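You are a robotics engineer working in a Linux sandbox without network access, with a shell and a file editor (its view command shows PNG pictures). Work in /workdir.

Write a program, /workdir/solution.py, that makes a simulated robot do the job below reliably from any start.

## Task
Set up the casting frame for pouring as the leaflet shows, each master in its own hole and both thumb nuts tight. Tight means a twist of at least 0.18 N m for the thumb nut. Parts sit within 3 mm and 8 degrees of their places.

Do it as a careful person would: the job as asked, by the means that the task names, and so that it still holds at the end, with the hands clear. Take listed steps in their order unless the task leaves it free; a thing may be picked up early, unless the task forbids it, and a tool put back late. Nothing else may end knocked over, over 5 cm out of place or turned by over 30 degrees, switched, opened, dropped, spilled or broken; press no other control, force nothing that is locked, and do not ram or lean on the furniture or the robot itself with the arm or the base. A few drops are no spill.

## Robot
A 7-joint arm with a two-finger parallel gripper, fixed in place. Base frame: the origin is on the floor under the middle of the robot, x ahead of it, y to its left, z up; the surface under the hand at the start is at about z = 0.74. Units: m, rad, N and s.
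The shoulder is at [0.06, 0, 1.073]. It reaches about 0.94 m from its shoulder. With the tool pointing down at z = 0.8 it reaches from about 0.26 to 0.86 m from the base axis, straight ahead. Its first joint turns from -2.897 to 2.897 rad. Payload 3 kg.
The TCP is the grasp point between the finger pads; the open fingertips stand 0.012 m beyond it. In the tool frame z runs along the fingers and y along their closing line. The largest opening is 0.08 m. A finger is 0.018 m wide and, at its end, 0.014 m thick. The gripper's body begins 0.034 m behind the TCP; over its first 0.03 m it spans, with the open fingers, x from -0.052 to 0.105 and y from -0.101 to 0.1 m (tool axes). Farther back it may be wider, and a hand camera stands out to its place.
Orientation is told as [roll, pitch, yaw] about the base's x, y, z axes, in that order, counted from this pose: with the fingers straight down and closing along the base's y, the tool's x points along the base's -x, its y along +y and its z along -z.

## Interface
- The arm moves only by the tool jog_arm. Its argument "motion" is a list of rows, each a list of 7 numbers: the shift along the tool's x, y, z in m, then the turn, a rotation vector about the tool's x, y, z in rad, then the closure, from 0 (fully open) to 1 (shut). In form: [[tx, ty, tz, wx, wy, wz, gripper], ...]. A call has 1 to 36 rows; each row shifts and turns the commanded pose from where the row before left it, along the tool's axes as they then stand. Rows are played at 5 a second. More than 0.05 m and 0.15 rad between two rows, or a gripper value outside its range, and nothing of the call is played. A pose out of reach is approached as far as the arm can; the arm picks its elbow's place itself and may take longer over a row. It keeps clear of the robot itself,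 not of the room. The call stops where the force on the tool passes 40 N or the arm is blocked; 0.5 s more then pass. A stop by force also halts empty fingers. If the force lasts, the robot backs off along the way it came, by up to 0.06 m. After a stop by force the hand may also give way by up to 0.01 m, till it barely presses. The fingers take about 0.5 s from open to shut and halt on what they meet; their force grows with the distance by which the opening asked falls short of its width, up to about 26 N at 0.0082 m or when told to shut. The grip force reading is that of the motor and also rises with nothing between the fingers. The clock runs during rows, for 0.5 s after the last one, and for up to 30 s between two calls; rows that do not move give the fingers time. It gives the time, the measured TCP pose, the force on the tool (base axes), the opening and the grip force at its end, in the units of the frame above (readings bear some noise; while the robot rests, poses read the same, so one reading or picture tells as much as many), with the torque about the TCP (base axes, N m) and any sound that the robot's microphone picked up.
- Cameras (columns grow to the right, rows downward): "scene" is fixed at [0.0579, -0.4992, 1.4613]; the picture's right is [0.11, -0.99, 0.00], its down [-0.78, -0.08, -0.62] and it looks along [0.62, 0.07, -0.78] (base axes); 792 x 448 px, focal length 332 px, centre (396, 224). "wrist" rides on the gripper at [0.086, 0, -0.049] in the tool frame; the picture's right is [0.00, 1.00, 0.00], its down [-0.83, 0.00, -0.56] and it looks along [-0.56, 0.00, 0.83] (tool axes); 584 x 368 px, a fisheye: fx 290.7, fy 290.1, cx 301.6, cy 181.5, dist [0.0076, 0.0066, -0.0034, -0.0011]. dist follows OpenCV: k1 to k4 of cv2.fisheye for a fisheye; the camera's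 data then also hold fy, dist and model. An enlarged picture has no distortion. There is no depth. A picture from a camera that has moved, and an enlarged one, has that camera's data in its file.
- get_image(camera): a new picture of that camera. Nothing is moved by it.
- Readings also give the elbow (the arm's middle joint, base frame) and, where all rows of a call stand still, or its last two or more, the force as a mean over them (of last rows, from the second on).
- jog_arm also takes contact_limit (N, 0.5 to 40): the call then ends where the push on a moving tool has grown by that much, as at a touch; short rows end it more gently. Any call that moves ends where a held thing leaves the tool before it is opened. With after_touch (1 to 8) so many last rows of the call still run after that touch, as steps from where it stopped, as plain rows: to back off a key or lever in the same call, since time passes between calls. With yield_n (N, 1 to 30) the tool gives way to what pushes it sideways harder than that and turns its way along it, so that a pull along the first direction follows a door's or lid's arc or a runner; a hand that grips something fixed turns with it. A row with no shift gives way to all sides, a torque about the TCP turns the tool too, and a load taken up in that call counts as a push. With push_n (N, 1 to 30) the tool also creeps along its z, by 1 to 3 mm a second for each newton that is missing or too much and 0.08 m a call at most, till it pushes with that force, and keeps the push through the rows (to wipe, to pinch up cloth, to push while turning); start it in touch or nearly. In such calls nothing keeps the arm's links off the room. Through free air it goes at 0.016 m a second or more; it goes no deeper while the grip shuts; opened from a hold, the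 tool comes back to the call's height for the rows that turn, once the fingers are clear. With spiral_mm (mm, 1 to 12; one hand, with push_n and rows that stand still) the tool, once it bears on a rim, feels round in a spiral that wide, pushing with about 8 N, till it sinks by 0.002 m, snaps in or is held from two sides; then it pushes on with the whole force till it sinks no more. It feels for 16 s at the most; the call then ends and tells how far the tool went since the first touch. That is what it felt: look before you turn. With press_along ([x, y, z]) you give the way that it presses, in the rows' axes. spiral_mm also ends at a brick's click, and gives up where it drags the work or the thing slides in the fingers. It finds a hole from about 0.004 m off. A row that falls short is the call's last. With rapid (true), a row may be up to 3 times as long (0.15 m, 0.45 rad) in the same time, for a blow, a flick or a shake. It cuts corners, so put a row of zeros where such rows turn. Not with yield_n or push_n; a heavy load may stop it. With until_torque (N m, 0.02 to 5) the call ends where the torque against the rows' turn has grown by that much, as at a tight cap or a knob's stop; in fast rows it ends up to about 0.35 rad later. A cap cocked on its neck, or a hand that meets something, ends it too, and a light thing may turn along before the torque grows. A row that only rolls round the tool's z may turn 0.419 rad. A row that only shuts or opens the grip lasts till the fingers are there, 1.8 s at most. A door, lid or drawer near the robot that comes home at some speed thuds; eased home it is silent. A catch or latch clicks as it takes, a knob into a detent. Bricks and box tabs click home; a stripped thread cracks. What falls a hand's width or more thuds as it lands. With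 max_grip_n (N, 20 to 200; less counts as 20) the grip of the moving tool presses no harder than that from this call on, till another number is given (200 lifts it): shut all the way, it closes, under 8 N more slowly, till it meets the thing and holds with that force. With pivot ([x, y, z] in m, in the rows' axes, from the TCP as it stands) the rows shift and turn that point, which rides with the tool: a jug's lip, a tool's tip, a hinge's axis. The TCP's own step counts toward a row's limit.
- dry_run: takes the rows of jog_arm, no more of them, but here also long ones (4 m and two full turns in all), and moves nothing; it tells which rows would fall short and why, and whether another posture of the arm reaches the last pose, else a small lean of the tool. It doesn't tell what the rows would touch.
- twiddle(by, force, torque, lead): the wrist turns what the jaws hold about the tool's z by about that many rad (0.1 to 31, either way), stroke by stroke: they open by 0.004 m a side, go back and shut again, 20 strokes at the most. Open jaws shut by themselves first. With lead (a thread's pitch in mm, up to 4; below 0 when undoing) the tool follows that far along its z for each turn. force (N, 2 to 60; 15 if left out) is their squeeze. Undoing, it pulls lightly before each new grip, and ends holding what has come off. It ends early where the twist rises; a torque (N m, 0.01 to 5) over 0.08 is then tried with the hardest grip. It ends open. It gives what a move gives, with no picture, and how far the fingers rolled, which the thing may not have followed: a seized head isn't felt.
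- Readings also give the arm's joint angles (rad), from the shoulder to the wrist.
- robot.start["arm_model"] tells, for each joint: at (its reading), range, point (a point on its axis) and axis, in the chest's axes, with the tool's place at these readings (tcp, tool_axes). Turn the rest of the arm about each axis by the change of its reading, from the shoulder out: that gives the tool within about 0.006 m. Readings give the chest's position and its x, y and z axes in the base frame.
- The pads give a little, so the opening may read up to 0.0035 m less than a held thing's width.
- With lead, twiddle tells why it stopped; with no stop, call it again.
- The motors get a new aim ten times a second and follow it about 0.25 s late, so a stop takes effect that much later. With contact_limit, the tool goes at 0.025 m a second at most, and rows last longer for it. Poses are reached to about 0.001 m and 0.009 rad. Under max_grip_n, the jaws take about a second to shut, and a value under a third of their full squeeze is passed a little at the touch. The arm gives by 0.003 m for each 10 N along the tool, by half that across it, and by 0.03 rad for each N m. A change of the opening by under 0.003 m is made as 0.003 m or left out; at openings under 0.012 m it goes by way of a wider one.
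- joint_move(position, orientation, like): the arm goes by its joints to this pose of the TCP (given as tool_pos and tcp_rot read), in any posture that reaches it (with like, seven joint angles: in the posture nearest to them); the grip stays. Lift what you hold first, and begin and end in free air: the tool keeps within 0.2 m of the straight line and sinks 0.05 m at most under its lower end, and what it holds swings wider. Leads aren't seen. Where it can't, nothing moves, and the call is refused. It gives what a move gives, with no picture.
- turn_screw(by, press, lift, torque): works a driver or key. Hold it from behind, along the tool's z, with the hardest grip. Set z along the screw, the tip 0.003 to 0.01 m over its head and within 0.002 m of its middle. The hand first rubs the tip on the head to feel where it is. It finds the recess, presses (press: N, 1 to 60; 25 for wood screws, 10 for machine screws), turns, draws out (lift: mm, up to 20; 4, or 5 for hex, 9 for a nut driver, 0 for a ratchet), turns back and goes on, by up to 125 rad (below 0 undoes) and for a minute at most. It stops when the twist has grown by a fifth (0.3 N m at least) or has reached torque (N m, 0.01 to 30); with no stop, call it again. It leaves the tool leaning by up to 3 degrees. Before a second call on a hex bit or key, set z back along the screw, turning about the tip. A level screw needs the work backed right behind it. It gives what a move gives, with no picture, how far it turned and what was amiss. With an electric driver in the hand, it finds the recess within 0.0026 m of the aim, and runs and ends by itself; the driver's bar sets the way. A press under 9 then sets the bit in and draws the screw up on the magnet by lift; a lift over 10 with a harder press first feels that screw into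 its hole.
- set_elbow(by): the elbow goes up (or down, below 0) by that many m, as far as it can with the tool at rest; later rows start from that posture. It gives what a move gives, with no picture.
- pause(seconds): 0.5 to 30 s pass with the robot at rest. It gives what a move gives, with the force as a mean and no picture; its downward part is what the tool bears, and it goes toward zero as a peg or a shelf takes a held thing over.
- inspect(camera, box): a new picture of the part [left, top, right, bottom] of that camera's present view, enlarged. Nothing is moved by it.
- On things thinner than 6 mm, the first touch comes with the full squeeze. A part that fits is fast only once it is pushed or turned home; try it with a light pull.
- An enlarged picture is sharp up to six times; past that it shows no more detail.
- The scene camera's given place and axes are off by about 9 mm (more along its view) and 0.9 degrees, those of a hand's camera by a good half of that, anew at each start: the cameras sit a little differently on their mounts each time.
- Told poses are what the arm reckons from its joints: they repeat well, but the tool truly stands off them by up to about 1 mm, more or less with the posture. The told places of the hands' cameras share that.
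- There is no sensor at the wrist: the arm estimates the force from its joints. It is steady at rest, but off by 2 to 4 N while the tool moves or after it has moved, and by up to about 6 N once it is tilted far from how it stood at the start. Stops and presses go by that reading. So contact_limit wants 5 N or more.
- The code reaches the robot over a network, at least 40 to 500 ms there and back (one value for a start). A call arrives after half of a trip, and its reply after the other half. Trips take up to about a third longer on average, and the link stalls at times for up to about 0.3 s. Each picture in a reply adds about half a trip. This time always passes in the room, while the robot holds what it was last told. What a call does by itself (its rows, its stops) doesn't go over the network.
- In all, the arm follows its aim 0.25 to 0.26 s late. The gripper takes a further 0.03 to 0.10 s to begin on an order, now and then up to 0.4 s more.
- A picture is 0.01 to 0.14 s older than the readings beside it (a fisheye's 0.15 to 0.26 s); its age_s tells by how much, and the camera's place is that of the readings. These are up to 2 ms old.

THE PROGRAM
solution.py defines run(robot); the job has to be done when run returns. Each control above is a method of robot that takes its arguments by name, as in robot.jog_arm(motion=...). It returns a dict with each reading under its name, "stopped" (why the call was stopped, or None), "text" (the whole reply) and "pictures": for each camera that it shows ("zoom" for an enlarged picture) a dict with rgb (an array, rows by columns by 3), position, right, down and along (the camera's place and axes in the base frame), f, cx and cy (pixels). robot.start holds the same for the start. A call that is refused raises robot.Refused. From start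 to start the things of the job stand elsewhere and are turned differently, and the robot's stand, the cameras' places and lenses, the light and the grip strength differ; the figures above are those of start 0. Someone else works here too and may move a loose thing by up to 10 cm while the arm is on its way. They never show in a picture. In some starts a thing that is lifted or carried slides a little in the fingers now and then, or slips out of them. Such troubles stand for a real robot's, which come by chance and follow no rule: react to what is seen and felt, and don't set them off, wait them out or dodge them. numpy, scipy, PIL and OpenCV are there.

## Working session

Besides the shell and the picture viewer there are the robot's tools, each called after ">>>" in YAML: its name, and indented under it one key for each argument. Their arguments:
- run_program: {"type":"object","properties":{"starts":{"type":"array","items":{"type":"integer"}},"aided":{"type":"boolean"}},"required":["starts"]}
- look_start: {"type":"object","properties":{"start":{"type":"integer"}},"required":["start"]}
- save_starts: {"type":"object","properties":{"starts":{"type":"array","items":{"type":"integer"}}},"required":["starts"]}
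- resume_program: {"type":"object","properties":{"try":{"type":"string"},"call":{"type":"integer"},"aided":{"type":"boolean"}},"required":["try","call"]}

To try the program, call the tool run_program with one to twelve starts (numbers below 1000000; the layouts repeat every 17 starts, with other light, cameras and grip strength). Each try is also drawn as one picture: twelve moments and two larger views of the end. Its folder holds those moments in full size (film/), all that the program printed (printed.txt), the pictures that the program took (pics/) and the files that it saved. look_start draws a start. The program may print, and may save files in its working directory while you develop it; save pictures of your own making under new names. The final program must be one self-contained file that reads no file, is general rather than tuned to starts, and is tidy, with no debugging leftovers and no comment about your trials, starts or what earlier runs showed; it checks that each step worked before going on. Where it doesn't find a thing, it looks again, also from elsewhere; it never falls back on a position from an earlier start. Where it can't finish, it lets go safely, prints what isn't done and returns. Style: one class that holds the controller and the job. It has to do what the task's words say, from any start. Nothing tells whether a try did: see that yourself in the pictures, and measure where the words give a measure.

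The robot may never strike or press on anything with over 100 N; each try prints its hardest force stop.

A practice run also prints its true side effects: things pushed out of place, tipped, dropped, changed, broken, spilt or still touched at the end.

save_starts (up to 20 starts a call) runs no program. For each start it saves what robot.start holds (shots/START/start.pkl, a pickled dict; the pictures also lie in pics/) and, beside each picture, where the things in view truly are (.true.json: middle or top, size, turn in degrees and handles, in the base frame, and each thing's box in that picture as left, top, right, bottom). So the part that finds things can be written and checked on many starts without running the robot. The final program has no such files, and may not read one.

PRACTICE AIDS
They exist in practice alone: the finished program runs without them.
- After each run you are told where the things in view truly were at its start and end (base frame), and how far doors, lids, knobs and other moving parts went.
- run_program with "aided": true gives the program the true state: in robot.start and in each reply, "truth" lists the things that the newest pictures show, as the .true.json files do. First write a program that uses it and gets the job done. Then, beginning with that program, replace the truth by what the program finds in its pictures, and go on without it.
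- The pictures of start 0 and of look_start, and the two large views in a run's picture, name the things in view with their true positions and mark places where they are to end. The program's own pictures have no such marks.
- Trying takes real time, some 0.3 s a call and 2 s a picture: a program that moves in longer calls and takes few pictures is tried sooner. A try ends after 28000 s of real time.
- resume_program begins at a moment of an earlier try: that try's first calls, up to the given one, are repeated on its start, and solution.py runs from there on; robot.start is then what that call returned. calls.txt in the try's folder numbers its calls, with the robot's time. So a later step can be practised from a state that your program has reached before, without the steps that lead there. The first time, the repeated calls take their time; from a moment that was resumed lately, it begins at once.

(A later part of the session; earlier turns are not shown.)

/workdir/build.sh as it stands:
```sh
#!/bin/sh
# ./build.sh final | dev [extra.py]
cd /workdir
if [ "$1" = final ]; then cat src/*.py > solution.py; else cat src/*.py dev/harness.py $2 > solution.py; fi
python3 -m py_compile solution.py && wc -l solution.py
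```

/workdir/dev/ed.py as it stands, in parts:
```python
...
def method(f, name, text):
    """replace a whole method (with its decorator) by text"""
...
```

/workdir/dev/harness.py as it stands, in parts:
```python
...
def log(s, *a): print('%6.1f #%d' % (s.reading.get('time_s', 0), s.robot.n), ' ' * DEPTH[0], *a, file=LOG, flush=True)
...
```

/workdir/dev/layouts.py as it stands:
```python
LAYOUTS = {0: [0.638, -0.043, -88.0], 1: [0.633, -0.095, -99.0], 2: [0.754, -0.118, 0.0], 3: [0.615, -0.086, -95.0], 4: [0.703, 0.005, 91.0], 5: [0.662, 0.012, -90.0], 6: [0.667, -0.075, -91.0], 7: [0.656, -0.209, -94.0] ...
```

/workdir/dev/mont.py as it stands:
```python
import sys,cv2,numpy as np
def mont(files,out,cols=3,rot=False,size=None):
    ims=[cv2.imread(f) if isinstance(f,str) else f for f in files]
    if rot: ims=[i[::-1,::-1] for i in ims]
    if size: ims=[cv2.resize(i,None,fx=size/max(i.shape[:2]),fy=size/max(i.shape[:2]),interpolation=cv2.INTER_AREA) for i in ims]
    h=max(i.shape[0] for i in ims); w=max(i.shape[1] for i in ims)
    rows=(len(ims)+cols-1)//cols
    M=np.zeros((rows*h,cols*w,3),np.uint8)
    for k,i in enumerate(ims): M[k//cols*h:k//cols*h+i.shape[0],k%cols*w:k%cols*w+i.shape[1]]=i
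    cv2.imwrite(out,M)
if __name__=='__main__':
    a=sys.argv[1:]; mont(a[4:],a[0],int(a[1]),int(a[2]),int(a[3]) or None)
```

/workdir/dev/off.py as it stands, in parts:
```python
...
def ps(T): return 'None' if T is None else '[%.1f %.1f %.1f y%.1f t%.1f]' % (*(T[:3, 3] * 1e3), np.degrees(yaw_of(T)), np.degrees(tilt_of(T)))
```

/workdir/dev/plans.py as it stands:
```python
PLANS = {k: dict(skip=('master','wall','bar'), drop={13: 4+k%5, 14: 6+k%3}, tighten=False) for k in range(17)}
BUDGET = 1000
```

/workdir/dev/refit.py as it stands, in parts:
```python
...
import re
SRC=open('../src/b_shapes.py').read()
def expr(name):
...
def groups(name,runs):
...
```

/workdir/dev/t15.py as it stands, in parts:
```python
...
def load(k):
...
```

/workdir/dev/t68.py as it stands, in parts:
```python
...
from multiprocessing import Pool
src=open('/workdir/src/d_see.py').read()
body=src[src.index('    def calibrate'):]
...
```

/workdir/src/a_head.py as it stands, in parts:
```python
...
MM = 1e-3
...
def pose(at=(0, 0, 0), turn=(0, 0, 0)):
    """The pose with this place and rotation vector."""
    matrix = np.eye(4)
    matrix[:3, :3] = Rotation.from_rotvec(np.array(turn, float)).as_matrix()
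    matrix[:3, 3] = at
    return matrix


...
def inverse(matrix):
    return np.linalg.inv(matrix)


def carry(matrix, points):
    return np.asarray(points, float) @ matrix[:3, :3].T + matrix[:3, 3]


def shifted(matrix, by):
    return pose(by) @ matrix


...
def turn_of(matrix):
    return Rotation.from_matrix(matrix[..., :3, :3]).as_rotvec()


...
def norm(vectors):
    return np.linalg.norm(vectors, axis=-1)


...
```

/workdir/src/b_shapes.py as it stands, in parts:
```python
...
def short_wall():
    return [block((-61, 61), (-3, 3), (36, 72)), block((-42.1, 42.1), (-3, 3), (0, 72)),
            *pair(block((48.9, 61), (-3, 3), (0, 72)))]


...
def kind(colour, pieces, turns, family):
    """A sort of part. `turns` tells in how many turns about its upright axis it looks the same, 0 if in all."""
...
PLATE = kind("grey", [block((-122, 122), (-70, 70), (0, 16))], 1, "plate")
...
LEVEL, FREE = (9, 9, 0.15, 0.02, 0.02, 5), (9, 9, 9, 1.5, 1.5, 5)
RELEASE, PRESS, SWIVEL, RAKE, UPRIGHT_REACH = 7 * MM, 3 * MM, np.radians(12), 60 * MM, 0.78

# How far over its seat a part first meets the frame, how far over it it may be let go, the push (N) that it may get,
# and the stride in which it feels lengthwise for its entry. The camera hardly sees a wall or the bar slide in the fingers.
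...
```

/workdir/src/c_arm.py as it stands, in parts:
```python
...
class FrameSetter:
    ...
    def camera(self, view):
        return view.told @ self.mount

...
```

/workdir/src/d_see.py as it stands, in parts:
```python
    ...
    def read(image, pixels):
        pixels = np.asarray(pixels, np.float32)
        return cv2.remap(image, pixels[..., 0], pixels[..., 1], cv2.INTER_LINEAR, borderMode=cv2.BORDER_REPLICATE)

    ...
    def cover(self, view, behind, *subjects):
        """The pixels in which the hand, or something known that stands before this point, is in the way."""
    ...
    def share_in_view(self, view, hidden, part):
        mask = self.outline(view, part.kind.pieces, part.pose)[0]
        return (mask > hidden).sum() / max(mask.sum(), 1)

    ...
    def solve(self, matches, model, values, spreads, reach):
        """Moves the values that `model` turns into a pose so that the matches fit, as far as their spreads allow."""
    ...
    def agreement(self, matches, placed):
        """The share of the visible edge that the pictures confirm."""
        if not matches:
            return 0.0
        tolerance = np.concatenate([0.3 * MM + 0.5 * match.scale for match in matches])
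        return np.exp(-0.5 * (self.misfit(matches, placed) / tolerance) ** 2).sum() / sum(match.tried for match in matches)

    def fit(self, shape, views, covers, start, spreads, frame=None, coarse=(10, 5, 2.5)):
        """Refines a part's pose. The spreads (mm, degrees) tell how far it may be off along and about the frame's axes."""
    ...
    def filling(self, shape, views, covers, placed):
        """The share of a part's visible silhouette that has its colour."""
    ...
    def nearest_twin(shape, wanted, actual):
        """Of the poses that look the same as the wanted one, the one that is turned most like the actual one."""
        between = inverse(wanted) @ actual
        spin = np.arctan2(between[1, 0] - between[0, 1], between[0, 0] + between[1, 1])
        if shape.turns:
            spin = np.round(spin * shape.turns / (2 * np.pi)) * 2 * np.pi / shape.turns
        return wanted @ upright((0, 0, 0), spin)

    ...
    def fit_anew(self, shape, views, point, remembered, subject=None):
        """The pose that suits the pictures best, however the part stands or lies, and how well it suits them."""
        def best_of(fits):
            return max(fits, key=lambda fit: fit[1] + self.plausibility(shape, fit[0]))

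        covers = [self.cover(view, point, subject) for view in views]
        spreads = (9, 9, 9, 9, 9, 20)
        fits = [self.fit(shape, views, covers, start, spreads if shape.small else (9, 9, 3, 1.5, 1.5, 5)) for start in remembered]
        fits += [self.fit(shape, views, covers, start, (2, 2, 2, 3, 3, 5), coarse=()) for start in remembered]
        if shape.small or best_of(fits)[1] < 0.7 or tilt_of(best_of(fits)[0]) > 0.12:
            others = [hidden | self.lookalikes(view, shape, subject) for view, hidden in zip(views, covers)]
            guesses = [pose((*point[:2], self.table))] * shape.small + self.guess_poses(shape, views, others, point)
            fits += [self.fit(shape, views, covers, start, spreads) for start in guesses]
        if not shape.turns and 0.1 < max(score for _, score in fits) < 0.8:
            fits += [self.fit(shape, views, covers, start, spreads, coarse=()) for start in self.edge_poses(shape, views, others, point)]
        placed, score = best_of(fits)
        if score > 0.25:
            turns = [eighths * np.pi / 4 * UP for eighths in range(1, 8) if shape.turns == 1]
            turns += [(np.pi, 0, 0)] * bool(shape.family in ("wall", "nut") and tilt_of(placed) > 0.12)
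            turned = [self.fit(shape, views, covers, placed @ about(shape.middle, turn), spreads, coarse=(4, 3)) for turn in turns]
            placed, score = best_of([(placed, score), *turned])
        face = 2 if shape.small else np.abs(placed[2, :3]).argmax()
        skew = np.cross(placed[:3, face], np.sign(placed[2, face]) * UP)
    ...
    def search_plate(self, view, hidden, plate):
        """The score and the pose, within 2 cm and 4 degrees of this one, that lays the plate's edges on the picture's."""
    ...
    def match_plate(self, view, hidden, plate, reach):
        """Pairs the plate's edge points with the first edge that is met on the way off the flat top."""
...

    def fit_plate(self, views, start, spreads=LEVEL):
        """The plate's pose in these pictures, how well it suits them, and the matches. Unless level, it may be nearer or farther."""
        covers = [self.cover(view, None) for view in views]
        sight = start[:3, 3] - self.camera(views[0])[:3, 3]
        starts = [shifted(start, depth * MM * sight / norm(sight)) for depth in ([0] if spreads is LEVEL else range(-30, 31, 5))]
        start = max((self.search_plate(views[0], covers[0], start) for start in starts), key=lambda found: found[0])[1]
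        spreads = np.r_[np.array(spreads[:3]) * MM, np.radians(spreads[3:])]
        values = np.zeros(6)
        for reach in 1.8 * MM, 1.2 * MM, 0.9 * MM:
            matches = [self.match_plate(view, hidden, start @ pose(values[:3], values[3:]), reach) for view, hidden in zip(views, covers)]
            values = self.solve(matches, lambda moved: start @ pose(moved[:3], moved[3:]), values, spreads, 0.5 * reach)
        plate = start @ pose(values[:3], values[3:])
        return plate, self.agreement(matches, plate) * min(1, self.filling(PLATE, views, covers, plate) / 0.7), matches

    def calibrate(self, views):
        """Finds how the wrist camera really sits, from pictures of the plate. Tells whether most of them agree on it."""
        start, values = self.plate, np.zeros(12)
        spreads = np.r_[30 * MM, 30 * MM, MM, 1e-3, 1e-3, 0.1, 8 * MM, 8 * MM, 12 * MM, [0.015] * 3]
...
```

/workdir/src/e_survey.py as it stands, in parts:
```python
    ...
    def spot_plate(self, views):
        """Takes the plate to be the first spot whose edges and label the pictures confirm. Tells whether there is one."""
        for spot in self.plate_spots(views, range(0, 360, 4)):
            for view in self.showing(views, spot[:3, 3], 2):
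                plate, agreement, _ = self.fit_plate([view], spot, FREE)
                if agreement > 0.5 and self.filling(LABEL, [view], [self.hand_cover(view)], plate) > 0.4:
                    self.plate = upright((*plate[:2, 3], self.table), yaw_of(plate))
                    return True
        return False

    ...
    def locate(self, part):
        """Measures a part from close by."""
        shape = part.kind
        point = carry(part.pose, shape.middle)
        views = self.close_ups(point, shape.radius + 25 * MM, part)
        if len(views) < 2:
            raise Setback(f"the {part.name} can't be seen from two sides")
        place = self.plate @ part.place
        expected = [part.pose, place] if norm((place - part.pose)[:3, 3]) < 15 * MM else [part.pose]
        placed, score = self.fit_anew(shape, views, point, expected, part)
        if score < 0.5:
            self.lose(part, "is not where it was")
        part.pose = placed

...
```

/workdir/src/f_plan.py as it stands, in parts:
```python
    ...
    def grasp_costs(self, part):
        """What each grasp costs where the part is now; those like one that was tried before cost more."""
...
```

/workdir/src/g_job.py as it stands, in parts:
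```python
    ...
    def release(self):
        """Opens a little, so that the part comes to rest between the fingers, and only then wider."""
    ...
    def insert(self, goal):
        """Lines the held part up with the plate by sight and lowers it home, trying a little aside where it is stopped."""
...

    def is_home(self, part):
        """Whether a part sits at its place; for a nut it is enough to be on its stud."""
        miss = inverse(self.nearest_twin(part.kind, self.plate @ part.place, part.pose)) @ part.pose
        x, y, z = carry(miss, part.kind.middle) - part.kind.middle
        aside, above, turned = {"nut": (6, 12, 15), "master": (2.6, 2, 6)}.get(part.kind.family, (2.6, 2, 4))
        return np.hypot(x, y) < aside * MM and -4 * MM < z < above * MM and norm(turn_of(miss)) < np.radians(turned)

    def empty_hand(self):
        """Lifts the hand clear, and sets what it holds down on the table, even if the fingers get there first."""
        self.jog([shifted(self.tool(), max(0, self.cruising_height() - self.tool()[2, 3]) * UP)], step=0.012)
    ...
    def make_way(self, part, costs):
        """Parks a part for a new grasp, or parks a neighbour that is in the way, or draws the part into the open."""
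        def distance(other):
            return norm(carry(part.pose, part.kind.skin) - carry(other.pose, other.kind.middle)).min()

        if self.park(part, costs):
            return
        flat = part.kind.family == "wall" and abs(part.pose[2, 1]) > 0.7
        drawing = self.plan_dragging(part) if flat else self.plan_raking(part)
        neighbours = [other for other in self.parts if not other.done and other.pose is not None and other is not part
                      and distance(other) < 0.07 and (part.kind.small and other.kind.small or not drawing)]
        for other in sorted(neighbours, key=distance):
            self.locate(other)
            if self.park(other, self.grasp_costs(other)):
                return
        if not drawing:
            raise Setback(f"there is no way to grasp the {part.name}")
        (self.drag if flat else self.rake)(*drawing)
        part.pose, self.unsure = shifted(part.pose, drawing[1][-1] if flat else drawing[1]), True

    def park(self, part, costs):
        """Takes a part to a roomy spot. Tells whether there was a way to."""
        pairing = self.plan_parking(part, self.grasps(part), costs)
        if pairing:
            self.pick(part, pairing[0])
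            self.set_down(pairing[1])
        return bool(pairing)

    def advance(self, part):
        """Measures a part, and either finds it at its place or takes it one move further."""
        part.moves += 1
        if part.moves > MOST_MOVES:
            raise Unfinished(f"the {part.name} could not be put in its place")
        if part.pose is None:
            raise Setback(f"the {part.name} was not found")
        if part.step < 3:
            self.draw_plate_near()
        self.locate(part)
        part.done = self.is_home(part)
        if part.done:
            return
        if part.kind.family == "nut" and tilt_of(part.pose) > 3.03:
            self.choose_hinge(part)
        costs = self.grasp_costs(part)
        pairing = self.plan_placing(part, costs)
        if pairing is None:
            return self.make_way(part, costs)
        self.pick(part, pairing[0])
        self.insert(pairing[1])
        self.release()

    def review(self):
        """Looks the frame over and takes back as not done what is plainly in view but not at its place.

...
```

```bash
cd /workdir && cp -r src bak/c12_0 && python3 - <<'E'
import re,glob
import numpy as np
for name in ('short wall','clamp bar'):
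    rows=[]
    for f in sorted(glob.glob('runs/0[12]*/log.txt')):
        L=open(f).read().split('\n'); cur=None
        for i,l in enumerate(L):
            m=re.search(r'===== (.*?)( move|$)',l)
            if m: cur=m.group(1)
            m=re.search(r'is_home (\w+) \[(\S+) (\S+) (\S+) y(\S+) t(\S+)\]',l)
            if m and cur==name: rows.append((f.split('/')[1],m.group(1),*map(float,m.groups()[1:])))
    a=np.array([r[2:] for r in rows if r[1]=='True']); print(name,len(a)); print(np.percentile(np.abs(a),[50,90,97,100],axis=0))
    print([r for r in rows if r[1]=='False' and '029' not in r[0]])
E
cd dev && cat > t81.py <<'E'
from off import *
run='029_start1005'
for first in (194,278):
    s,_=L(run,first); views=[L(run,n)[1] for n in range(first,first+3)]; print([v.tag for v in views])
    for part in s.parts[8:10]:
        covers=[s.cover(v,carry(part.pose,part.kind.middle),part) for v in views]
        start=s.nearest_twin(part.kind,s.plate@part.place,part.pose)
        print([round(s.share_in_view(v,h,part),2) for v,h in zip(views,covers)])
        for sp,co in (((1.5,1.5,1.5,1,1,2),(3,)),((9,9,3,1.5,1.5,5),(10,5,2.5)),((9,9,3,1.5,1.5,5),(20,10,5,2.5))):
            p,sc=s.fit(part.kind,views,covers,start,sp,coarse=co); print('  ',ps(inverse(start)@p),round(sc,2))
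        for dx in (-12,12):
            p,sc=s.fit(part.kind,views,covers,start@pose((dx*MM,0,0)),(9,9,3,1.5,1.5,5)); print('   from',dx,ps(inverse(start)@p),round(sc,2))
s,_=L(run,205); views=[L(run,n)[1] for n in (205,206,207)]; part=s.parts[10]
print(ps(s.plate@part.place)); r=s.fit_anew(part.kind,views,carry(part.pose,part.kind.middle),[part.pose,s.plate@part.place],part); print(ps(r[0]),r[1])
E
python3 t81.py
```

```text
short wall 28
[[0.5   0.65  0.2   0.15  0.4  ]
 [0.82  2.25  0.43  0.3   1.2  ]
 [1.414 2.738 0.519 0.357 1.638]
 [1.9   2.9   0.6   0.6   1.8  ]]
[('021_start5', 'False', -2.3, -0.1, -0.1, -0.3, 5.8), ('027_start1010', 'False', 2.0, 1.3, 35.9, -0.1, 0.2)]
clamp bar 13
[[0.5   0.4   0.4   0.1   0.4  ]
 [1.26  0.66  0.58  0.28  1.44 ]
 [1.592 1.02  0.856 0.3   1.756]
 [1.7   1.2   1.    0.3   1.9  ]]
[]
['frameviews', 'frameviews', 'frameviews']
[np.float64(1.0), np.float64(1.0), np.float64(0.92)]
   [0.5 -0.1 0.6 y0.0 t0.3] 0.85
   [0.5 -0.1 0.6 y0.0 t0.3] 0.84
   [0.6 -0.1 0.6 y0.0 t0.3] 0.84
   from -12 [-7.8 5.2 0.8 y0.2 t4.8] 0.59
   from 12 [11.1 5.2 0.8 y0.1 t4.7] 0.59
[np.float64(0.89), np.float64(0.97), np.float64(1.0)]
   [0.2 0.5 0.4 y0.0 t0.3] 0.87
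   [0.2 0.5 0.4 y0.0 t0.3] 0.87
   [0.2 0.6 0.4 y0.0 t0.3] 0.87
   from -12 [-10.3 1.7 0.4 y0.0 t1.2] 0.58
   from 12 [3.6 -4.8 0.6 y0.0 t4.2] 0.62
['frameviews', 'frameviews', 'frameviews']
[np.float64(1.0), np.float64(1.0), np.float64(0.94)]
   [-0.3 -0.2 0.8 y0.1 t0.2] 0.61
   [1.6 4.3 0.9 y0.2 t3.9] 0.59
   [1.6 4.1 0.9 y0.2 t3.7] 0.59
   from -12 [-16.9 4.4 0.9 y0.2 t4.0] 0.56
   from 12 [12.3 -0.1 0.8 y0.1 t0.2] 0.74
[np.float64(0.92), np.float64(0.97), np.float64(1.0)]
   [0.2 0.6 0.6 y-0.1 t0.1] 0.49
   [-4.8 7.8 1.0 y0.0 t6.0] 0.48
   [-4.5 13.3 1.9 y0.0 t10.4] 0.49
   from -12 [-16.7 4.0 0.7 y-0.1 t2.8] 0.45
   from 12 [13.9 0.4 0.6 y-0.1 t0.1] 0.67
[808.0 -114.3 747.8 y90.4 t0.0]
[808.5 -114.3 747.8 y90.7 t0.4] 0.8341915913601494
```

```bash
cd /workdir && python3 - <<'E'
import sys; sys.path.insert(0,'/workdir/dev'); from ed import *
sub('e_survey.py',"norm((place - part.pose)[:3, 3]) < 15 * MM else","norm((place - part.pose)[:2, 3]) < 15 * MM else")
method('d_see.py','fit_plate','''    def fit_plate(self, views, start, spreads=LEVEL):
        """The plate's pose in these pictures, how well it suits them, and the matches. Unless level, it may be nearer or farther."""
        covers = [self.cover(view, None) for view in views]
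        sight = start[:3, 3] - self.camera(views[0])[:3, 3]
        starts = [shifted(start, depth * MM * sight / norm(sight)) for depth in ([0] if spreads is LEVEL else range(-30, 31, 5))]
        found = max((self.search_plate(views[0], covers[0], start) for start in starts), key=lambda found: found[0])[1]
        return max((self.refine_plate(views, covers, plate, spreads) for plate in (found, start)), key=lambda fit: fit[1])

    def refine_plate(self, views, covers, start, spreads):
        spreads = np.r_[np.array(spreads[:3]) * MM, np.radians(spreads[3:])]
        values = np.zeros(6)
        for reach in 1.8 * MM, 1.2 * MM, 0.9 * MM:
            matches = [self.match_plate(view, hidden, start @ pose(values[:3], values[3:]), reach) for view, hidden in zip(views, covers)]
            values = self.solve(matches, lambda moved: start @ pose(moved[:3], moved[3:]), values, spreads, 0.5 * reach)
        plate = start @ pose(values[:3], values[3:])
        return plate, self.agreement(matches, plate) * min(1, self.filling(PLATE, views, covers, plate) / 0.7), matches
''')
sub('d_see.py','''        if not shape.turns and 0.1 < max(score for _, score in fits) < 0.8:
''','''        if not shape.small and 0.4 < max(score for _, score in fits) < 0.78:
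            slid = product((remembered[-1], best_of(fits)[0]), (-18, -12, -6, 6, 12, 18))
            fits += [self.fit(shape, views, covers, start @ pose((by * MM, 0, 0)), (4, 2, 2, 1.5, 1.5, 2), coarse=(3,)) for start, by in slid]
        if not shape.turns and 0.1 < max(score for _, score in fits) < 0.8:
''')
E
cd dev && cat > t81.py <<'E'
from off import *
run='029_start1005'
for first in (194,278):
    s,_=L(run,first); views=[L(run,n)[1] for n in range(first,first+3)]
    for part in s.parts[8:10]:
        t=time.time(); r=s.fit_anew(part.kind,views,carry(part.pose,part.kind.middle),[part.pose,s.plate@part.place],part)
        print(ps(inverse(s.nearest_twin(part.kind,s.plate@part.place,r[0]))@r[0]),r[1],time.time()-t)
for n in (144,166,188):
    s,v=L(run,n); r=s.fit_plate([v],s.plate); print(v.tag,ps(inverse(s.plate)@r[0]),r[1])
E
python3 t81.py
```

```text
[0.5 -0.1 0.6 y0.0 t0.3] 0.8461128103782217 0.18694043159484863
[0.2 0.5 0.4 y0.0 t0.2] 0.87282068723673 0.14315366744995117
[12.3 -0.1 0.7 y0.1 t0.2] 0.737052690196549 0.8319072723388672
[14.0 0.4 0.5 y-0.1 t0.1] 0.6658502250713663 0.7594013214111328
insert [0.1 -0.0 -0.0 y0.1 t0.0] 0.7139733048046165
insert [0.2 0.6 -0.0 y0.1 t0.0] 0.6704859541205126
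insert [0.1 0.3 -0.0 y0.1 t0.0] 0.7313280923441189
```

```bash
cd /workdir && grep -n cKDTree src/*.py; python3 - <<'E'
import sys; sys.path.insert(0,'/workdir/dev'); from ed import *
method('g_job.py','is_home','''    def is_home(self, part):
        """Whether a part sits at its place; for a nut it is enough to be on its stud."""
        miss = inverse(self.nearest_twin(part.kind, self.plate @ part.place, part.pose)) @ part.pose
        x, y, z = carry(miss, part.kind.middle) - part.kind.middle
        aside, above, turned = {"nut": (6, 12, 15), "master": (2.6, 2, 6)}.get(part.kind.family, (2.6, 2, 4))
        if part.name == "long wall" and abs(x) > SLOT_PLAY:
            return False
        return np.hypot(x, y) < aside * MM and -4 * MM < z < above * MM and norm(turn_of(miss)) < np.radians(turned)
''')
sub('g_job.py','''        for other in sorted(neighbours, key=distance):
            self.locate(other)
            if self.park(other, self.grasp_costs(other)):
                return
        if not drawing:
''','''        if self.clear_away(sorted(neighbours, key=distance)):
            return
        if not drawing:
''')
sub('g_job.py','''    def advance(self, part):
''','''    def clear_away(self, parts):
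        """Parks the first of these parts that can be parked. Tells whether there was one."""
        for part in parts:
            self.locate(part)
            if self.park(part, self.grasp_costs(part)):
                return True
        return False

    def burdens(self, part):
        """The loose parts that rest on a part."""
        points = carry(part.pose, part.kind.skin)
        loose = [(other, carry(other.pose, other.kind.skin)) for other in self.parts if not other.done and other.pose is not None]
        return [other for other, theirs in loose
                if theirs[:, 2].min() > points[:, 2].min() + 5 * MM and cKDTree(points).query(theirs)[0].min() < 3 * MM]

    def doubt_long_walls(self, short_wall):
        """Has the long walls measured again if the first short wall stopped halfway, as it does where their slots are out of line."""
        stuck = short_wall.pose[2, 3] > (self.plate @ short_wall.place)[2, 3] + 10 * MM
        if stuck and not any(part.done for part in self.parts if part.name == "short wall"):
            for part in self.parts:
                part.done &= part.name != "long wall"

    def advance(self, part):
''')
sub('g_job.py','''        if part.done:
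            return
        if part.kind.family == "nut" and''','''        if part.done or self.clear_away(self.burdens(part)):
            return
        if part.kind.family == "nut" and''')
sub('g_job.py','''        self.insert(pairing[1])
        self.release()
''','''        self.insert(pairing[1])
        self.release()
        if part.name == "short wall":
            self.doubt_long_walls(part)
''')
sub('b_shapes.py','''RELEASE, PRESS, SWIVEL, RAKE, UPRIGHT_REACH = 7 * MM, 3 * MM, np.radians(12), 60 * MM, 0.78
''','''RELEASE, PRESS, SWIVEL, RAKE, UPRIGHT_REACH = 7 * MM, 3 * MM, np.radians(12), 60 * MM, 0.78
SLOT_PLAY = 1.7 * MM
''')
E
cat dev/rs.sh; ls runs/029_start1005/state_* | sed -n '20,60p'
```

```text
src/a_head.py:13:from scipy.spatial import ConvexHull, cKDTree
# rs.sh run state plan
cd /workdir; (cat dev/layouts.py dev/plans.py dev/x_exp.py; echo "RESUME = '$(ls /workdir/runs/$1/state_$2*.pkl | head -1)'; RESUME_PLAN = $3; MOST_SETBACKS = ${4:-4}"; cat dev/x_resume.py) > dev/x_all.py; ./build.sh dev dev/x_all.py; date
runs/029_start1005/state_0300_plan_placing.pkl
runs/029_start1005/state_0326_advance.pkl
runs/029_start1005/state_0332_advance.pkl
runs/029_start1005/state_0338_plan_placing.pkl
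runs/029_start1005/state_0372_advance.pkl
runs/029_start1005/state_0378_advance.pkl
runs/029_start1005/state_0384_plan_placing.pkl
runs/029_start1005/state_0410_advance.pkl
runs/029_start1005/state_0416_review.pkl
runs/029_start1005/state_0422_advance.pkl
runs/029_start1005/state_0428_plan_placing.pkl
runs/029_start1005/state_0454_advance.pkl
runs/029_start1005/state_0460_advance.pkl
runs/029_start1005/state_0466_plan_placing.pkl
runs/029_start1005/state_0479_empty_hand.pkl
runs/029_start1005/state_0516_review.pkl
runs/029_start1005/state_0522_advance.pkl
runs/029_start1005/state_0528_plan_placing.pkl
runs/029_start1005/state_0541_empty_hand.pkl
runs/029_start1005/state_0579_review.pkl
runs/029_start1005/state_0585_advance.pkl
runs/029_start1005/state_0591_plan_placing.pkl
runs/029_start1005/state_0617_advance.pkl
runs/029_start1005/state_0623_review.pkl
runs/029_start1005/state_0629_advance.pkl
runs/029_start1005/state_0635_plan_placing.pkl
runs/029_start1005/state_0661_advance.pkl
runs/029_start1005/state_0667_plan_placing.pkl
runs/029_start1005/state_0693_advance.pkl
runs/029_start1005/state_0699_plan_placing.pkl
runs/029_start1005/state_0725_advance.pkl
runs/029_start1005/state_0731_plan_placing.pkl
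runs/029_start1005/state_0756_advance.pkl
runs/029_start1005/state_0762_plan_placing.pkl
runs/029_start1005/state_0788_advance.pkl
runs/029_start1005/state_0794_plan_placing.pkl
runs/029_start1005/state_0820_advance.pkl
runs/029_start1005/state_0826_plan_placing.pkl
runs/029_start1005/state_0852_advance.pkl
runs/029_start1005/state_0858_plan_placing.pkl
runs/029_start1005/state_0883_advance.pkl
```

```bash
cd /workdir && ls shots | tr '\n' ' '; ls shots/0 shots/0/pics; grep -l "leaflet" -r shots/0 | head -3; python3 - <<'E'
import json,glob,numpy as np
d=json.load(open(glob.glob('/workdir/shots/0/pics/*scene*.true.json')[0])); print(type(d), (d if isinstance(d,list) else list(d.items()))[:2])
E
```

```text
0 1 10 104 109 11 12 126 13 14 143 15 16 160 2 3 4 41 5 53 58 6 7 70 75 8 87 9 92 shots/0:
pics
start.pkl

shots/0/pics:
000_scene.json
000_scene.png
000_scene.true.json
000_wrist.json
000_wrist.png
000_wrist.true.json
<class 'dict'> [('time_s', 0.0), ('things', [{'name': 'casting plate', 'centre': [0.638, -0.043, 0.794], 'size': [0.244, 0.14, 0.107], 'yaw': -88.0, 'tilt': 0, 'foot_top_z': [0.74, 0.847], 'box': [207, 179, 309, 229]}, {'name': 'locating cone', 'centre': [0.802, -0.122, 0.754], 'size': [0.02, 0.02, 0.028], 'yaw': 135.0, 'tilt': 0, 'foot_top_z': [0.74, 0.768], 'box': [300, 163, 307, 171]}, {'name': 'owl master', 'centre': [0.618, -0.555, 0.77], 'size': [0.027, 0.023, 0.059], 'yaw': 51.0, 'tilt': 0, 'foot_top_z': [0.74, 0.799], 'box': [438, 211, 448, 228]}, {'name': 'cat master', 'centre': [0.567, -0.214, 0.768], 'size': [0.024, 0.023, 0.056], 'yaw': -113.0, 'tilt': 0, 'foot_top_z': [0.74, 0.796], 'box': [306, 220, 318, 234]}, {'name': 'rabbit master', 'centre': [0.501, -0.138, 0.767], 'size': [0.02, 0.027, 0.053], 'yaw': 132.0, 'tilt': 0, 'foot_top_z':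 [0.74, 0.793], 'box': [270, 237, 282, 252]}, {'name': 'penguin master', 'centre': [0.784, -0.413, 0.767], 'size': [0.031, 0.027, 0.054], 'yaw': -34.0, 'tilt': 0, 'foot_top_z': [0.74, 0.794], 'box': [393, 166, 401, 181]}, {'name': 'mushroom master', 'centre': [0.739, -0.293, 0.765], 'size': [0.027, 0.026, 0.049], 'yaw': -140.0, 'tilt': 0, 'foot_top_z': [0.74, 0.789], 'box': [348, 175, 358, 189]}, {'name': 'pawn master', 'centre': [0.707, -0.37, 0.769], 'size': [0.025, 0.025, 0.059], 'yaw': -22.0, 'tilt': 0, 'foot_top_z': [0.74, 0.799], 'box': [374, 183, 383, 199]}, {'name': 'locating cone', 'centre': [0.665, -0.511, 0.754], 'size': [0.02, 0.02, 0.028], 'yaw': 177.0, 'tilt': 0, 'foot_top_z': [0.74, 0.768], 'box': [424, 204, 431, 214]}, {'name': 'long wall', 'centre': [0.657, 0.231, 0.782], 'size': [0.19, 0.006, 0.072], 'yaw': -101.0, 'tilt': 0, 'foot_top_z': [0.746, 0.818], 'box': [131, 171, 199, 201]}, {'name': 'short wall', 'centre': [0.563, 0.25, 0.782], 'size': [0.122, 0.006, 0.072], 'yaw': -101.0, 'tilt': 0, 'foot_top_z': [0.746, 0.818], 'box': [113, 197, 165, 223]}, {'name': 'long wall', 'centre': [0.704, 0.221, 0.782], 'size': [0.19, 0.006, 0.072], 'yaw': -101.0, 'tilt': 0, 'foot_top_z': [0.746, 0.818], 'box': [144, 160, 209, 189]}, {'name': 'short wall', 'centre': [0.61, 0.24, 0.782], 'size': [0.122, 0.006, 0.072], 'yaw': -101.0, 'tilt': 0, 'foot_top_z': [0.746, 0.818], 'box': [127, 185, 177, 210]}, {'name': 'clamp bar', 'centre': [0.457, -0.367, 0.746], 'size': [0.238, 0.02, 0.012], 'yaw': 107.0, 'tilt': 0, 'foot_top_z': [0.74, 0.752], 'box': [313, 259, 412, 286]}, {'name': 'thumb nut', 'centre': [0.457, 0.14, 0.747], 'size': [0.03, 0.03, 0.014], 'yaw': 84.0, 'tilt': 0, 'foot_top_z': [0.74, 0.754], 'box': [158, 249, 173, 261]}, {'name': 'thumb nut', 'centre': [0.802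, -0.056, 0.747], 'size': [0.03, 0.03, 0.014], 'yaw': 137.0, 'tilt': 0, 'foot_top_z': [0.74, 0.754], 'box': [278, 163, 289, 172]}])]
```

```bash
cd /workdir && cat dev/x_resume.py; sed -n 1,40p dev/x_exp.py; ls runs/*/state_end.pkl | wc -l
```

```text
def run(robot):
    folder = RESUME.rsplit('/', 1)[0]
    proxy = Proxy(robot); proxy.start = pickle.load(open(folder + '/start.pkl', 'rb')); pickle.dump(proxy.start, open('start.pkl', 'wb'))
    s = Dev(proxy); d = pickle.load(open(RESUME, 'rb')); restore(s, d); proxy.n = d['n']; s.reading = robot.start
    for p in s.parts: p.moves = 0
    vars(EXP).update(RESUME_PLAN)
    try: s.work()
    except Exception: traceback.print_exc(file=LOG); LOG.flush(); raise
    log(s, 'END real %.0f' % (time.time() - T0))

def layout_of(s):
    t = [t for t in s.robot.start['truth'] if 'plate' in t['name']][0]
    return min(LAYOUTS, key=lambda k: norm(np.array(LAYOUTS[k][:2]) - t['centre'][:2]) + abs(LAYOUTS[k][2] - t['yaw']) * 1e-3)
EXP = SimpleNamespace(skip=(), drop={}, tighten=True, over=0.0)
def proceed_some(self):
    if self.unsure:
        self.empty_hand(); self.survey(); self.unsure, self.reviewed = False, -1 if any(part.done for part in self.parts) else 1
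    part = next((part for part in self.parts if not part.done and part.kind.family not in EXP.skip and part.name not in EXP.skip and getattr(part, 'noway', 0) < 2 and part.moves < 12), None)
    if part is None and not EXP.tighten: return True
    progress = len(STEPS) + self.tight if part is None else part.step
    if progress > max(self.reviewed, 2 * ('master' in EXP.skip)):
        self.review(); self.reviewed = max(progress, 1)
    elif part is not None:
        try: self.advance(part)
        except Setback as e:
            part.noway = getattr(part, 'noway', 0) + ('no way' in str(e)); raise
    elif not self.tight: self.tighten_nuts()
    else: return True
    return False
Dev.proceed = proceed_some
plain_insert = Dev.insert
def dropping_insert(self, goal):
    part = self.held; k = [p is part for p in self.parts].index(True)
    if EXP.drop.get(k) is not None:
        row = EXP.drop.pop(k); inner = self.robot.r.jog_arm; log(self, 'DROPPING', part.name, 'in row', row)
        class Loose:
            Refused = self.robot.Refused
            def jog_arm(_, motion, **kw):
                at = min(row, len(motion) - 3); motion = [list(r) for r in motion[:at + 2]]
                for r in motion[at:]: r[6] = 0.0
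                return inner(motion=motion, **kw)
        real, self.robot.r = self.robot.r, Loose()
        check, self.check_hold = self.check_hold, lambda: (_ for _ in ()).throw(KeyError())
        try: plain_insert(self, goal)
        except KeyError: pass
        self.robot.r = real; del self.check_hold
        self.set_opening(0); self.check_hold()
    return plain_insert(self, goal)
Dev.insert = dropping_insert
56
```

```bash
cd /workdir && python3 - <<'E'
import json,glob,numpy as np
rng=np.random.default_rng(0); R=[]; base=[]
for k in range(17):
    T={}
    for f in glob.glob(f'/workdir/shots/{k}/pics/*.true.json'):
        for t in json.load(open(f))['things']: T[tuple(t['centre'])]=t
    P=np.array([t['centre'][:2] for t in T.values() if 'master' in t['name'] or 'cone' in t['name'] or 'nut' in t['name']])
    r=np.hypot(P[:,0]-.06,P[:,1]); base+=list(np.hypot(*P.T))
    for p in P:
        a=rng.uniform(0,6.283,200); d=rng.uniform(.05,.1,200)
        R+=list(np.hypot(p[0]-.06+d*np.cos(a),p[1]+d*np.sin(a)))
    print(k,np.sort(r)[-3:].round(3))
R=np.array(R); print([(x,(R>x).mean().round(3)) for x in (.85,.87,.88,.89,.9,.91,.92)]); print(np.sort(base)[-10:])
E
```

```text
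0 [0.787 0.792 0.834]
1 [0.75  0.832 0.887]
2 [0.773 0.8   0.84 ]
3 [0.744 0.804 0.837]
4 [0.79  0.871 0.9  ]
5 [0.754 0.761 0.769]
6 [0.77  0.79  0.856]
7 [0.799 0.838 0.854]
8 [0.821 0.824 0.879]
9 [0.549 0.833 0.888]
10 [0.711 0.715 0.827]
11 [0.739 0.775 0.78 ]
12 [0.759 0.769 0.798]
13 [0.66  0.731 0.749]
14 [0.76  0.76  0.769]
15 [0.733 0.759 0.821]
16 [0.786 0.803 0.867]
[(0.85, np.float64(0.072)), (0.87, np.float64(0.05)), (0.88, np.float64(0.04)), (0.89, np.float64(0.032)), (0.9, np.float64(0.025)), (0.91, np.float64(0.02)), (0.92, np.float64(0.015))]
[0.89146733 0.89723185 0.89744526 0.90689911 0.91667497 0.92493567
 0.93774463 0.93810234 0.94372242 0.95273291]
```

```bash
cd /workdir && python3 - <<'E'
import json,glob,numpy as np
for k in range(17):
    T={}
    for f in glob.glob(f'/workdir/shots/{k}/pics/*.true.json'):
        for t in json.load(open(f))['things']: T[tuple(t['centre'])]=t
    print(k,[(t['name'][:9],t['centre'][:2],round(float(np.hypot(t['centre'][0]-.06,t['centre'][1])),3),t['tilt']) for t in T.values() if np.hypot(t['centre'][0]-.06,t['centre'][1])>.845])
E
grep -n "pitch [34]" runs/02[0-9]*/log.txt | grep plan_ | cut -c1-170 | head -40
```

```text
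0 []
1 [('penguin m', [0.806, -0.48], 0.887, 0)]
2 [('clamp bar', [0.802, -0.42], 0.853, 0)]
3 []
4 [('cat maste', [0.844, -0.442], 0.9, 0), ('mushroom ', [0.841, -0.385], 0.871, 0)]
5 []
6 [('locating ', [0.775, -0.471], 0.856, 0)]
7 [('mushroom ', [0.668, -0.599], 0.854, 86), ('clamp bar', [0.734, -0.531], 0.858, 0)]
8 [('owl maste', [0.913, 0.214], 0.879, 0)]
9 [('owl maste', [0.874, -0.356], 0.888, 0)]
10 []
11 []
12 [('clamp bar', [0.847, -0.33], 0.853, 0)]
13 []
14 []
15 []
16 [('penguin m', [0.767, 0.502], 0.867, 0)]
runs/020_start203/log.txt:66: 318.0 #157  plan_parking penguin at [-0.2  3.6 29.2] pitch 35 w 30.4 goal [624.0 14.0 739.0 y150.0 t0.0]
runs/022_start5/log.txt:23: 552.3 #226  plan_placing at [-9.  0. 68.] pitch 35 w 6.0 goal [706.4 11.8 749.0 y90.2 t0.0]
runs/023_start3/log.txt:61: 490.2 #234  plan_parking long wall at [-81.   0.  68.] pitch 35 w 6.0 goal [356.0 458.0 739.9 y-90.0 t0.0]
runs/024_start301/log.txt:66: 424.2 #192  plan_parking thumb nut at [-9.5 -0.8 16.8] pitch 34 w 29.9 goal [436.0 494.0 739.4 y60.0 t0.0]
runs/024_start301/log.txt:94: 583.6 #264  plan_parking thumb nut at [ 0.   5.  19.9] pitch 34 w 29.9 goal [368.0 354.0 739.4 y-150.0 t0.0]
runs/024_start301/log.txt:145: 852.6 #391  plan_parking thumb nut at [-5.   0.2 19.9] pitch 34 w 29.9 goal [372.0 442.0 739.4 y120.0 t0.0]
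runs/024_start304/log.txt:57: 331.4 #164  plan_parking thumb nut at [ 0.1  5.  19.9] pitch 34 w 29.9 goal [368.0 486.0 739.7 y-150.0 t0.0]
runs/024_start306/log.txt:96: 670.3 #309  plan_parking thumb nut at [ 3.   9.1 16.8] pitch 34 w 29.9 goal [344.0 470.0 739.7 y-135.0 t0.0]
runs/024_start306/log.txt:133: 878.4 #408  plan_parking thumb nut at [-9.5  1.  16.8] pitch 34 w 29.9 goal [428.0 326.0 739.7 y135.0 t0.0]
runs/027_start1004/log.txt:49: 287.8 #124  plan_parking penguin at [-8.3  2.5 24.7] pitch 45 w 25.9 goal [460.0 -546.0 739.9 y-150.0 t0.0]
runs/027_start1010/log.txt:254:1300.3 #632  plan_parking cone at [-0.4 10.  20.3] pitch 34 w 19.7 goal [556.0 358.0 739.5 y135.0 t0.0]
runs/027_start1010/log.txt:263:1330.1 #645  plan_parking cone at [-0.6 11.5 22.6] pitch 35 w 20.5 goal [556.0 358.0 739.5 y150.0 t0.0]
runs/027_start1010/log.txt:381:1726.5 #865  plan_placing at [ 1.4 -9.7 42.6] pitch 35 w 10.8 goal [632.9 -261.9 749.5 y-94.2 t0.0]
runs/027_start1010/log.txt:462:2003.3 #1024  plan_placing at [  1.  -10.8  52.6] pitch 34 w 20.7 goal [637.9 -190.1 749.5 y-94.2 t0.0]
runs/027_start353/log.txt:178: 684.3 #397  plan_parking cone at [ 1.5  9.9 20.3] pitch 34 w 19.7 goal [480.0 -526.0 738.4 y60.0 t0.0]
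```

```bash
cd /workdir && sh dev/rs.sh 029_start1005 0693_advance "dict(skip=('nut','bar'),tighten=False)"
```

```text
2075 solution.py
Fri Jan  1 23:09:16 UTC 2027
```

>>> resume_program:
  try: "029_start1005"
  call: 693

```text
start 1005: the program ran to its end; ended at 1452 s after 220 calls; force stops 0; side effects: none; picture: runs/030_start1005/film.png
truly, at the start (base frame, m): casting plate middle [0.754, -0.118, 0.794], turned 0.0 degrees; locating cone middle [0.465, -0.407, 0.754], turned -129.0 degrees; owl master middle [0.513, -0.228, 0.77], turned 154.0 degrees; cat master middle [0.583, -0.457, 0.768], turned -13.0 degrees; rabbit master middle [0.764, -0.38, 0.767], turned 102.0 degrees; penguin master middle [0.49, -0.044, 0.767], turned -159.0 degrees; mushroom master middle [0.677, -0.465, 0.765], turned -29.0 degrees; pawn master middle [0.557, -0.1, 0.769], turned 117.0 degrees; locating cone middle [0.868, -0.227, 0.754], turned -2.0 degrees; long wall middle [0.691, 0.286, 0.782], turned -85.0 degrees; short wall middle [0.595, 0.278, 0.782], turned -85.0 degrees; long wall middle [0.739, 0.29, 0.782], turned -85.0 degrees; short wall middle [0.643, 0.282, 0.782], turned -85.0 degrees; clamp bar middle [0.803, -0.419, 0.746], turned -98.0 degrees; thumb nut middle [0.767, -0.002, 0.747], turned -49.0 degrees; thumb nut middle [0.574, 0.028, 0.747], turned -119.0 degrees
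truly, at the end (base frame, m): casting plate middle [0.729, -0.118, 0.794], turned 0.0 degrees; locating cone middle [0.782, -0.097, 0.764], turned -89.0 degrees; owl master middle [0.711, -0.139, 0.779], turned -1.0 degrees; cat master middle [0.748, -0.136, 0.777], turned 2.0 degrees; rabbit master middle [0.783, -0.135, 0.776], turned 0.0 degrees; penguin master middle [0.675, -0.097, 0.777], turned 0.0 degrees; mushroom master middle [0.711, -0.098, 0.774], turned 2.0 degrees; pawn master middle [0.746, -0.098, 0.779], turned 132.0 degrees; locating cone middle [0.675, -0.138, 0.764], turned 69.0 degrees; long wall middle [0.728, -0.163, 0.785], turned -180.0 degrees; short wall middle [0.807, -0.117, 0.785], turned -90.0 degrees; long wall middle [0.728, -0.073, 0.785], turned -180.0 degrees; short wall middle [0.649, -0.118, 0.785], turned 90.0 degrees; clamp bar middle [0.803, -0.419, 0.746], turned -98.0 degrees; thumb nut middle [0.767, -0.002, 0.747], turned -49.0 degrees; thumb nut middle [0.574, 0.028, 0.747], turned -119.0 degrees
The casting frame is set up.
```

```bash
cd /workdir && wc -l src/*.py | tail -1 && grep -c "doubt_long_walls\|def burdens\|def refine_plate" src/*.py; ls runs | tail -3; cut -c1-190 runs/030_start1005/log.txt | grep -v " lower False\| fit v\|fit_plate\|empty_hand\|is_home True\|measure_held"
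```

```text
  1933 total
src/a_head.py:0
src/b_shapes.py:0
src/c_arm.py:0
src/d_see.py:1
src/e_survey.py:0
src/f_plan.py:0
src/g_job.py:3
029_start1005
029_start1010
030_start1005
1108.8 #693  ===== short wall move 0 10 real 662
1118.7 #699  fit_anew v1 [809.7 -114.4 784.2 y-89.6 t0.2] 0.92
1118.7 #699  is_home False [0.0 1.6 36.5 y0.0 t0.2]
1118.7 #699  plan_placing at [-27.   0.  72.] pitch 0 w 6.0 goal [808.2 -114.3 747.8 y-89.6 t0.0]
1136.2 #709  pick width 5.5 force [-0.9, 0.2, -0.5] [27.7  0.  72.2] [  0.2  -0.  180. ]
1155.2 #721       ! jog_arm stopped in row 8: the force on the tool changed by as much a force: [1.3, 0.2, 1.3] wrist_torque: [-0.06, 0.18, -0.09] width: 0.0055
1155.2 #721  insert [-0.4 1.5 36.1 y-0.0 t0.7]
1159.7 #725  ===== long wall move 0 8 real 715
1169.0 #731  fit_anew v9 [739.8 -70.1 748.3 y0.3 t0.0] 0.76
1169.0 #731  is_home False [11.4 -0.7 0.5 y-0.0 t0.0]
1178.8 #737  fit_anew v12 [809.0 -114.0 783.9 y-89.5 t0.1] 0.92
1178.8 #737  plan_parking short wall at [27.  0. 68.] pitch 0 w 6.0 goal [472.0 -254.0 739.0 y165.0 t0.0]
1193.3 #747  pick width 5.5 force [0.9, 1.4, -0.7] [-26.6  -0.   67.8] [  0.1   0.  180. ]
1205.9 #754       ! jog_arm stopped in row 7: the force on the tool changed by as much a force: [0.1, 1.3, 0.0] wrist_torque: [-0.25, 0.03, -0.07] width: 0.0055
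1211.3 #758  set_down 
1211.3 #758  ===== long wall move 1 8 real 753
1221.8 #764  fit_anew v17 [739.4 -69.6 748.3 y0.3 t0.6] 0.84
1221.8 #764  is_home False [11.0 -0.3 0.5 y-0.0 t0.6]
1221.8 #764  plan_placing at [-18.   0.  68.] pitch 0 w 6.0 goal [728.4 -69.5 747.8 y0.3 t0.0]
1236.0 #774  pick width 5.6 force [-0.3, 0.9, -1.8] [-18.4  -0.   68.2] [-0.  -0.1 -0. ]
1250.7 #786       ! jog_arm stopped in row 14: the force on the tool changed by as much  force: [-0.3, 0.2, 1.4] wrist_torque: [-0.17, 0.17, -0.16] width: 0.0056
1250.7 #786  insert [-0.2 -0.9 0.5 y0.0 t0.2]
1255.8 #790  ===== long wall move 2 8 real 798
1265.1 #796  fit_anew v25 [727.9 -70.0 747.6 y0.3 t0.2] 0.93
1265.1 #796  ===== long wall move 0 9 real 804
1273.7 #802  fit_anew v28 [742.0 -160.0 748.0 y0.4 t0.0] 0.88
1273.7 #802  is_home False [12.8 -0.7 0.2 y-0.3 t0.0]
1273.7 #802  plan_placing at [ 9.  0. 72.] pitch 0 w 6.0 goal [729.2 -159.4 747.8 y0.6 t0.0]
1287.7 #812  pick width 5.5 force [1.0, 0.5, -1.4] [ 9.3  0.  71.6] [0.  0.1 0. ]
1302.3 #824       ! jog_arm stopped in row 15: the force on the tool changed by as much  force: [1.5, 0.2, -0.5] wrist_torque: [-0.07, 0.17, -0.03] width: 0.0055
1302.3 #824  insert [1.4 0.2 0.4 y-0.1 t0.1]
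1307.2 #828  ===== long wall move 1 9 real 846
1316.5 #834  fit_anew v36 [730.2 -160.1 748.3 y0.3 t0.1] 0.89
1316.5 #834  ===== short wall move 1 10 real 852
1326.7 #840  fit_anew v39 [472.2 -254.6 738.8 y165.2 t0.1] 0.89
1326.7 #840  plan_placing at [-18.8   0.   71.9] pitch 12 w 6.0 goal [808.6 -114.4 747.8 y-89.7 t0.0]
1340.7 #850  pick width 5.5 force [0.9, 0.1, -1.9] [ 3.6  0.  74.2] [  18.4    0.  -179.1]
1367.6 #862       ! jog_arm stopped in row 29: the force on the tool changed by as much  force: [0.0, 3.8, 0.0] wrist_torque: [-0.23, 0.14, -0.07] width: 0.0055
1367.6 #862  insert [1.2 -0.0 0.9 y-0.1 t0.1]
1372.7 #866  ===== short wall move 2 10 real 909
1382.6 #872  fit_anew v47 [808.8 -114.6 748.1 y-89.7 t0.8] 0.84
1382.6 #872  ===== short wall move 0 11 real 916
1393.4 #878  fit_anew v50 [642.0 285.0 744.9 y94.7 t0.2] 0.94
1393.4 #878  plan_placing at [18.8  0.  71.9] pitch 12 w 6.0 goal [649.2 -114.9 747.8 y-89.8 t0.0]
1406.2 #888  pick width 5.5 force [-0.2, 0.6, -1.6] [ 3.4 -0.  74.1] [ -0.  -12.1   0. ]
1435.4 #900       ! jog_arm stopped in row 30: the force on the tool changed by as much  force: [1.0, 2.0, 0.4] wrist_torque: [-0.06, 0.11, 0.04] width: 0.0055
1435.4 #900  insert [0.8 0.4 0.4 y0.0 t0.3]
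1440.6 #904  ===== short wall move 1 11 real 975
1448.7 #910  fit_anew v58 [649.3 -115.9 747.3 y-89.7 t0.1] 0.88
1448.7 #910  ===== stand_clear
1452.1 #913  stand_clear long wall [-0.4 -1.5 -0.2 y-0.3 t0.2] long wall [0.9 0.2 0.5 y-0.0 t0.1] short wall [0.4 0.6 0.3 y0.1 t0.8] short wall [0.4 0.2 -0.5 y0.2 t0.1]
1452.1 #913  END real 982
```

```bash
cd /workdir && cp -r src bak/c12_1 && ./build.sh dev
```

```text
2017 solution.py
```

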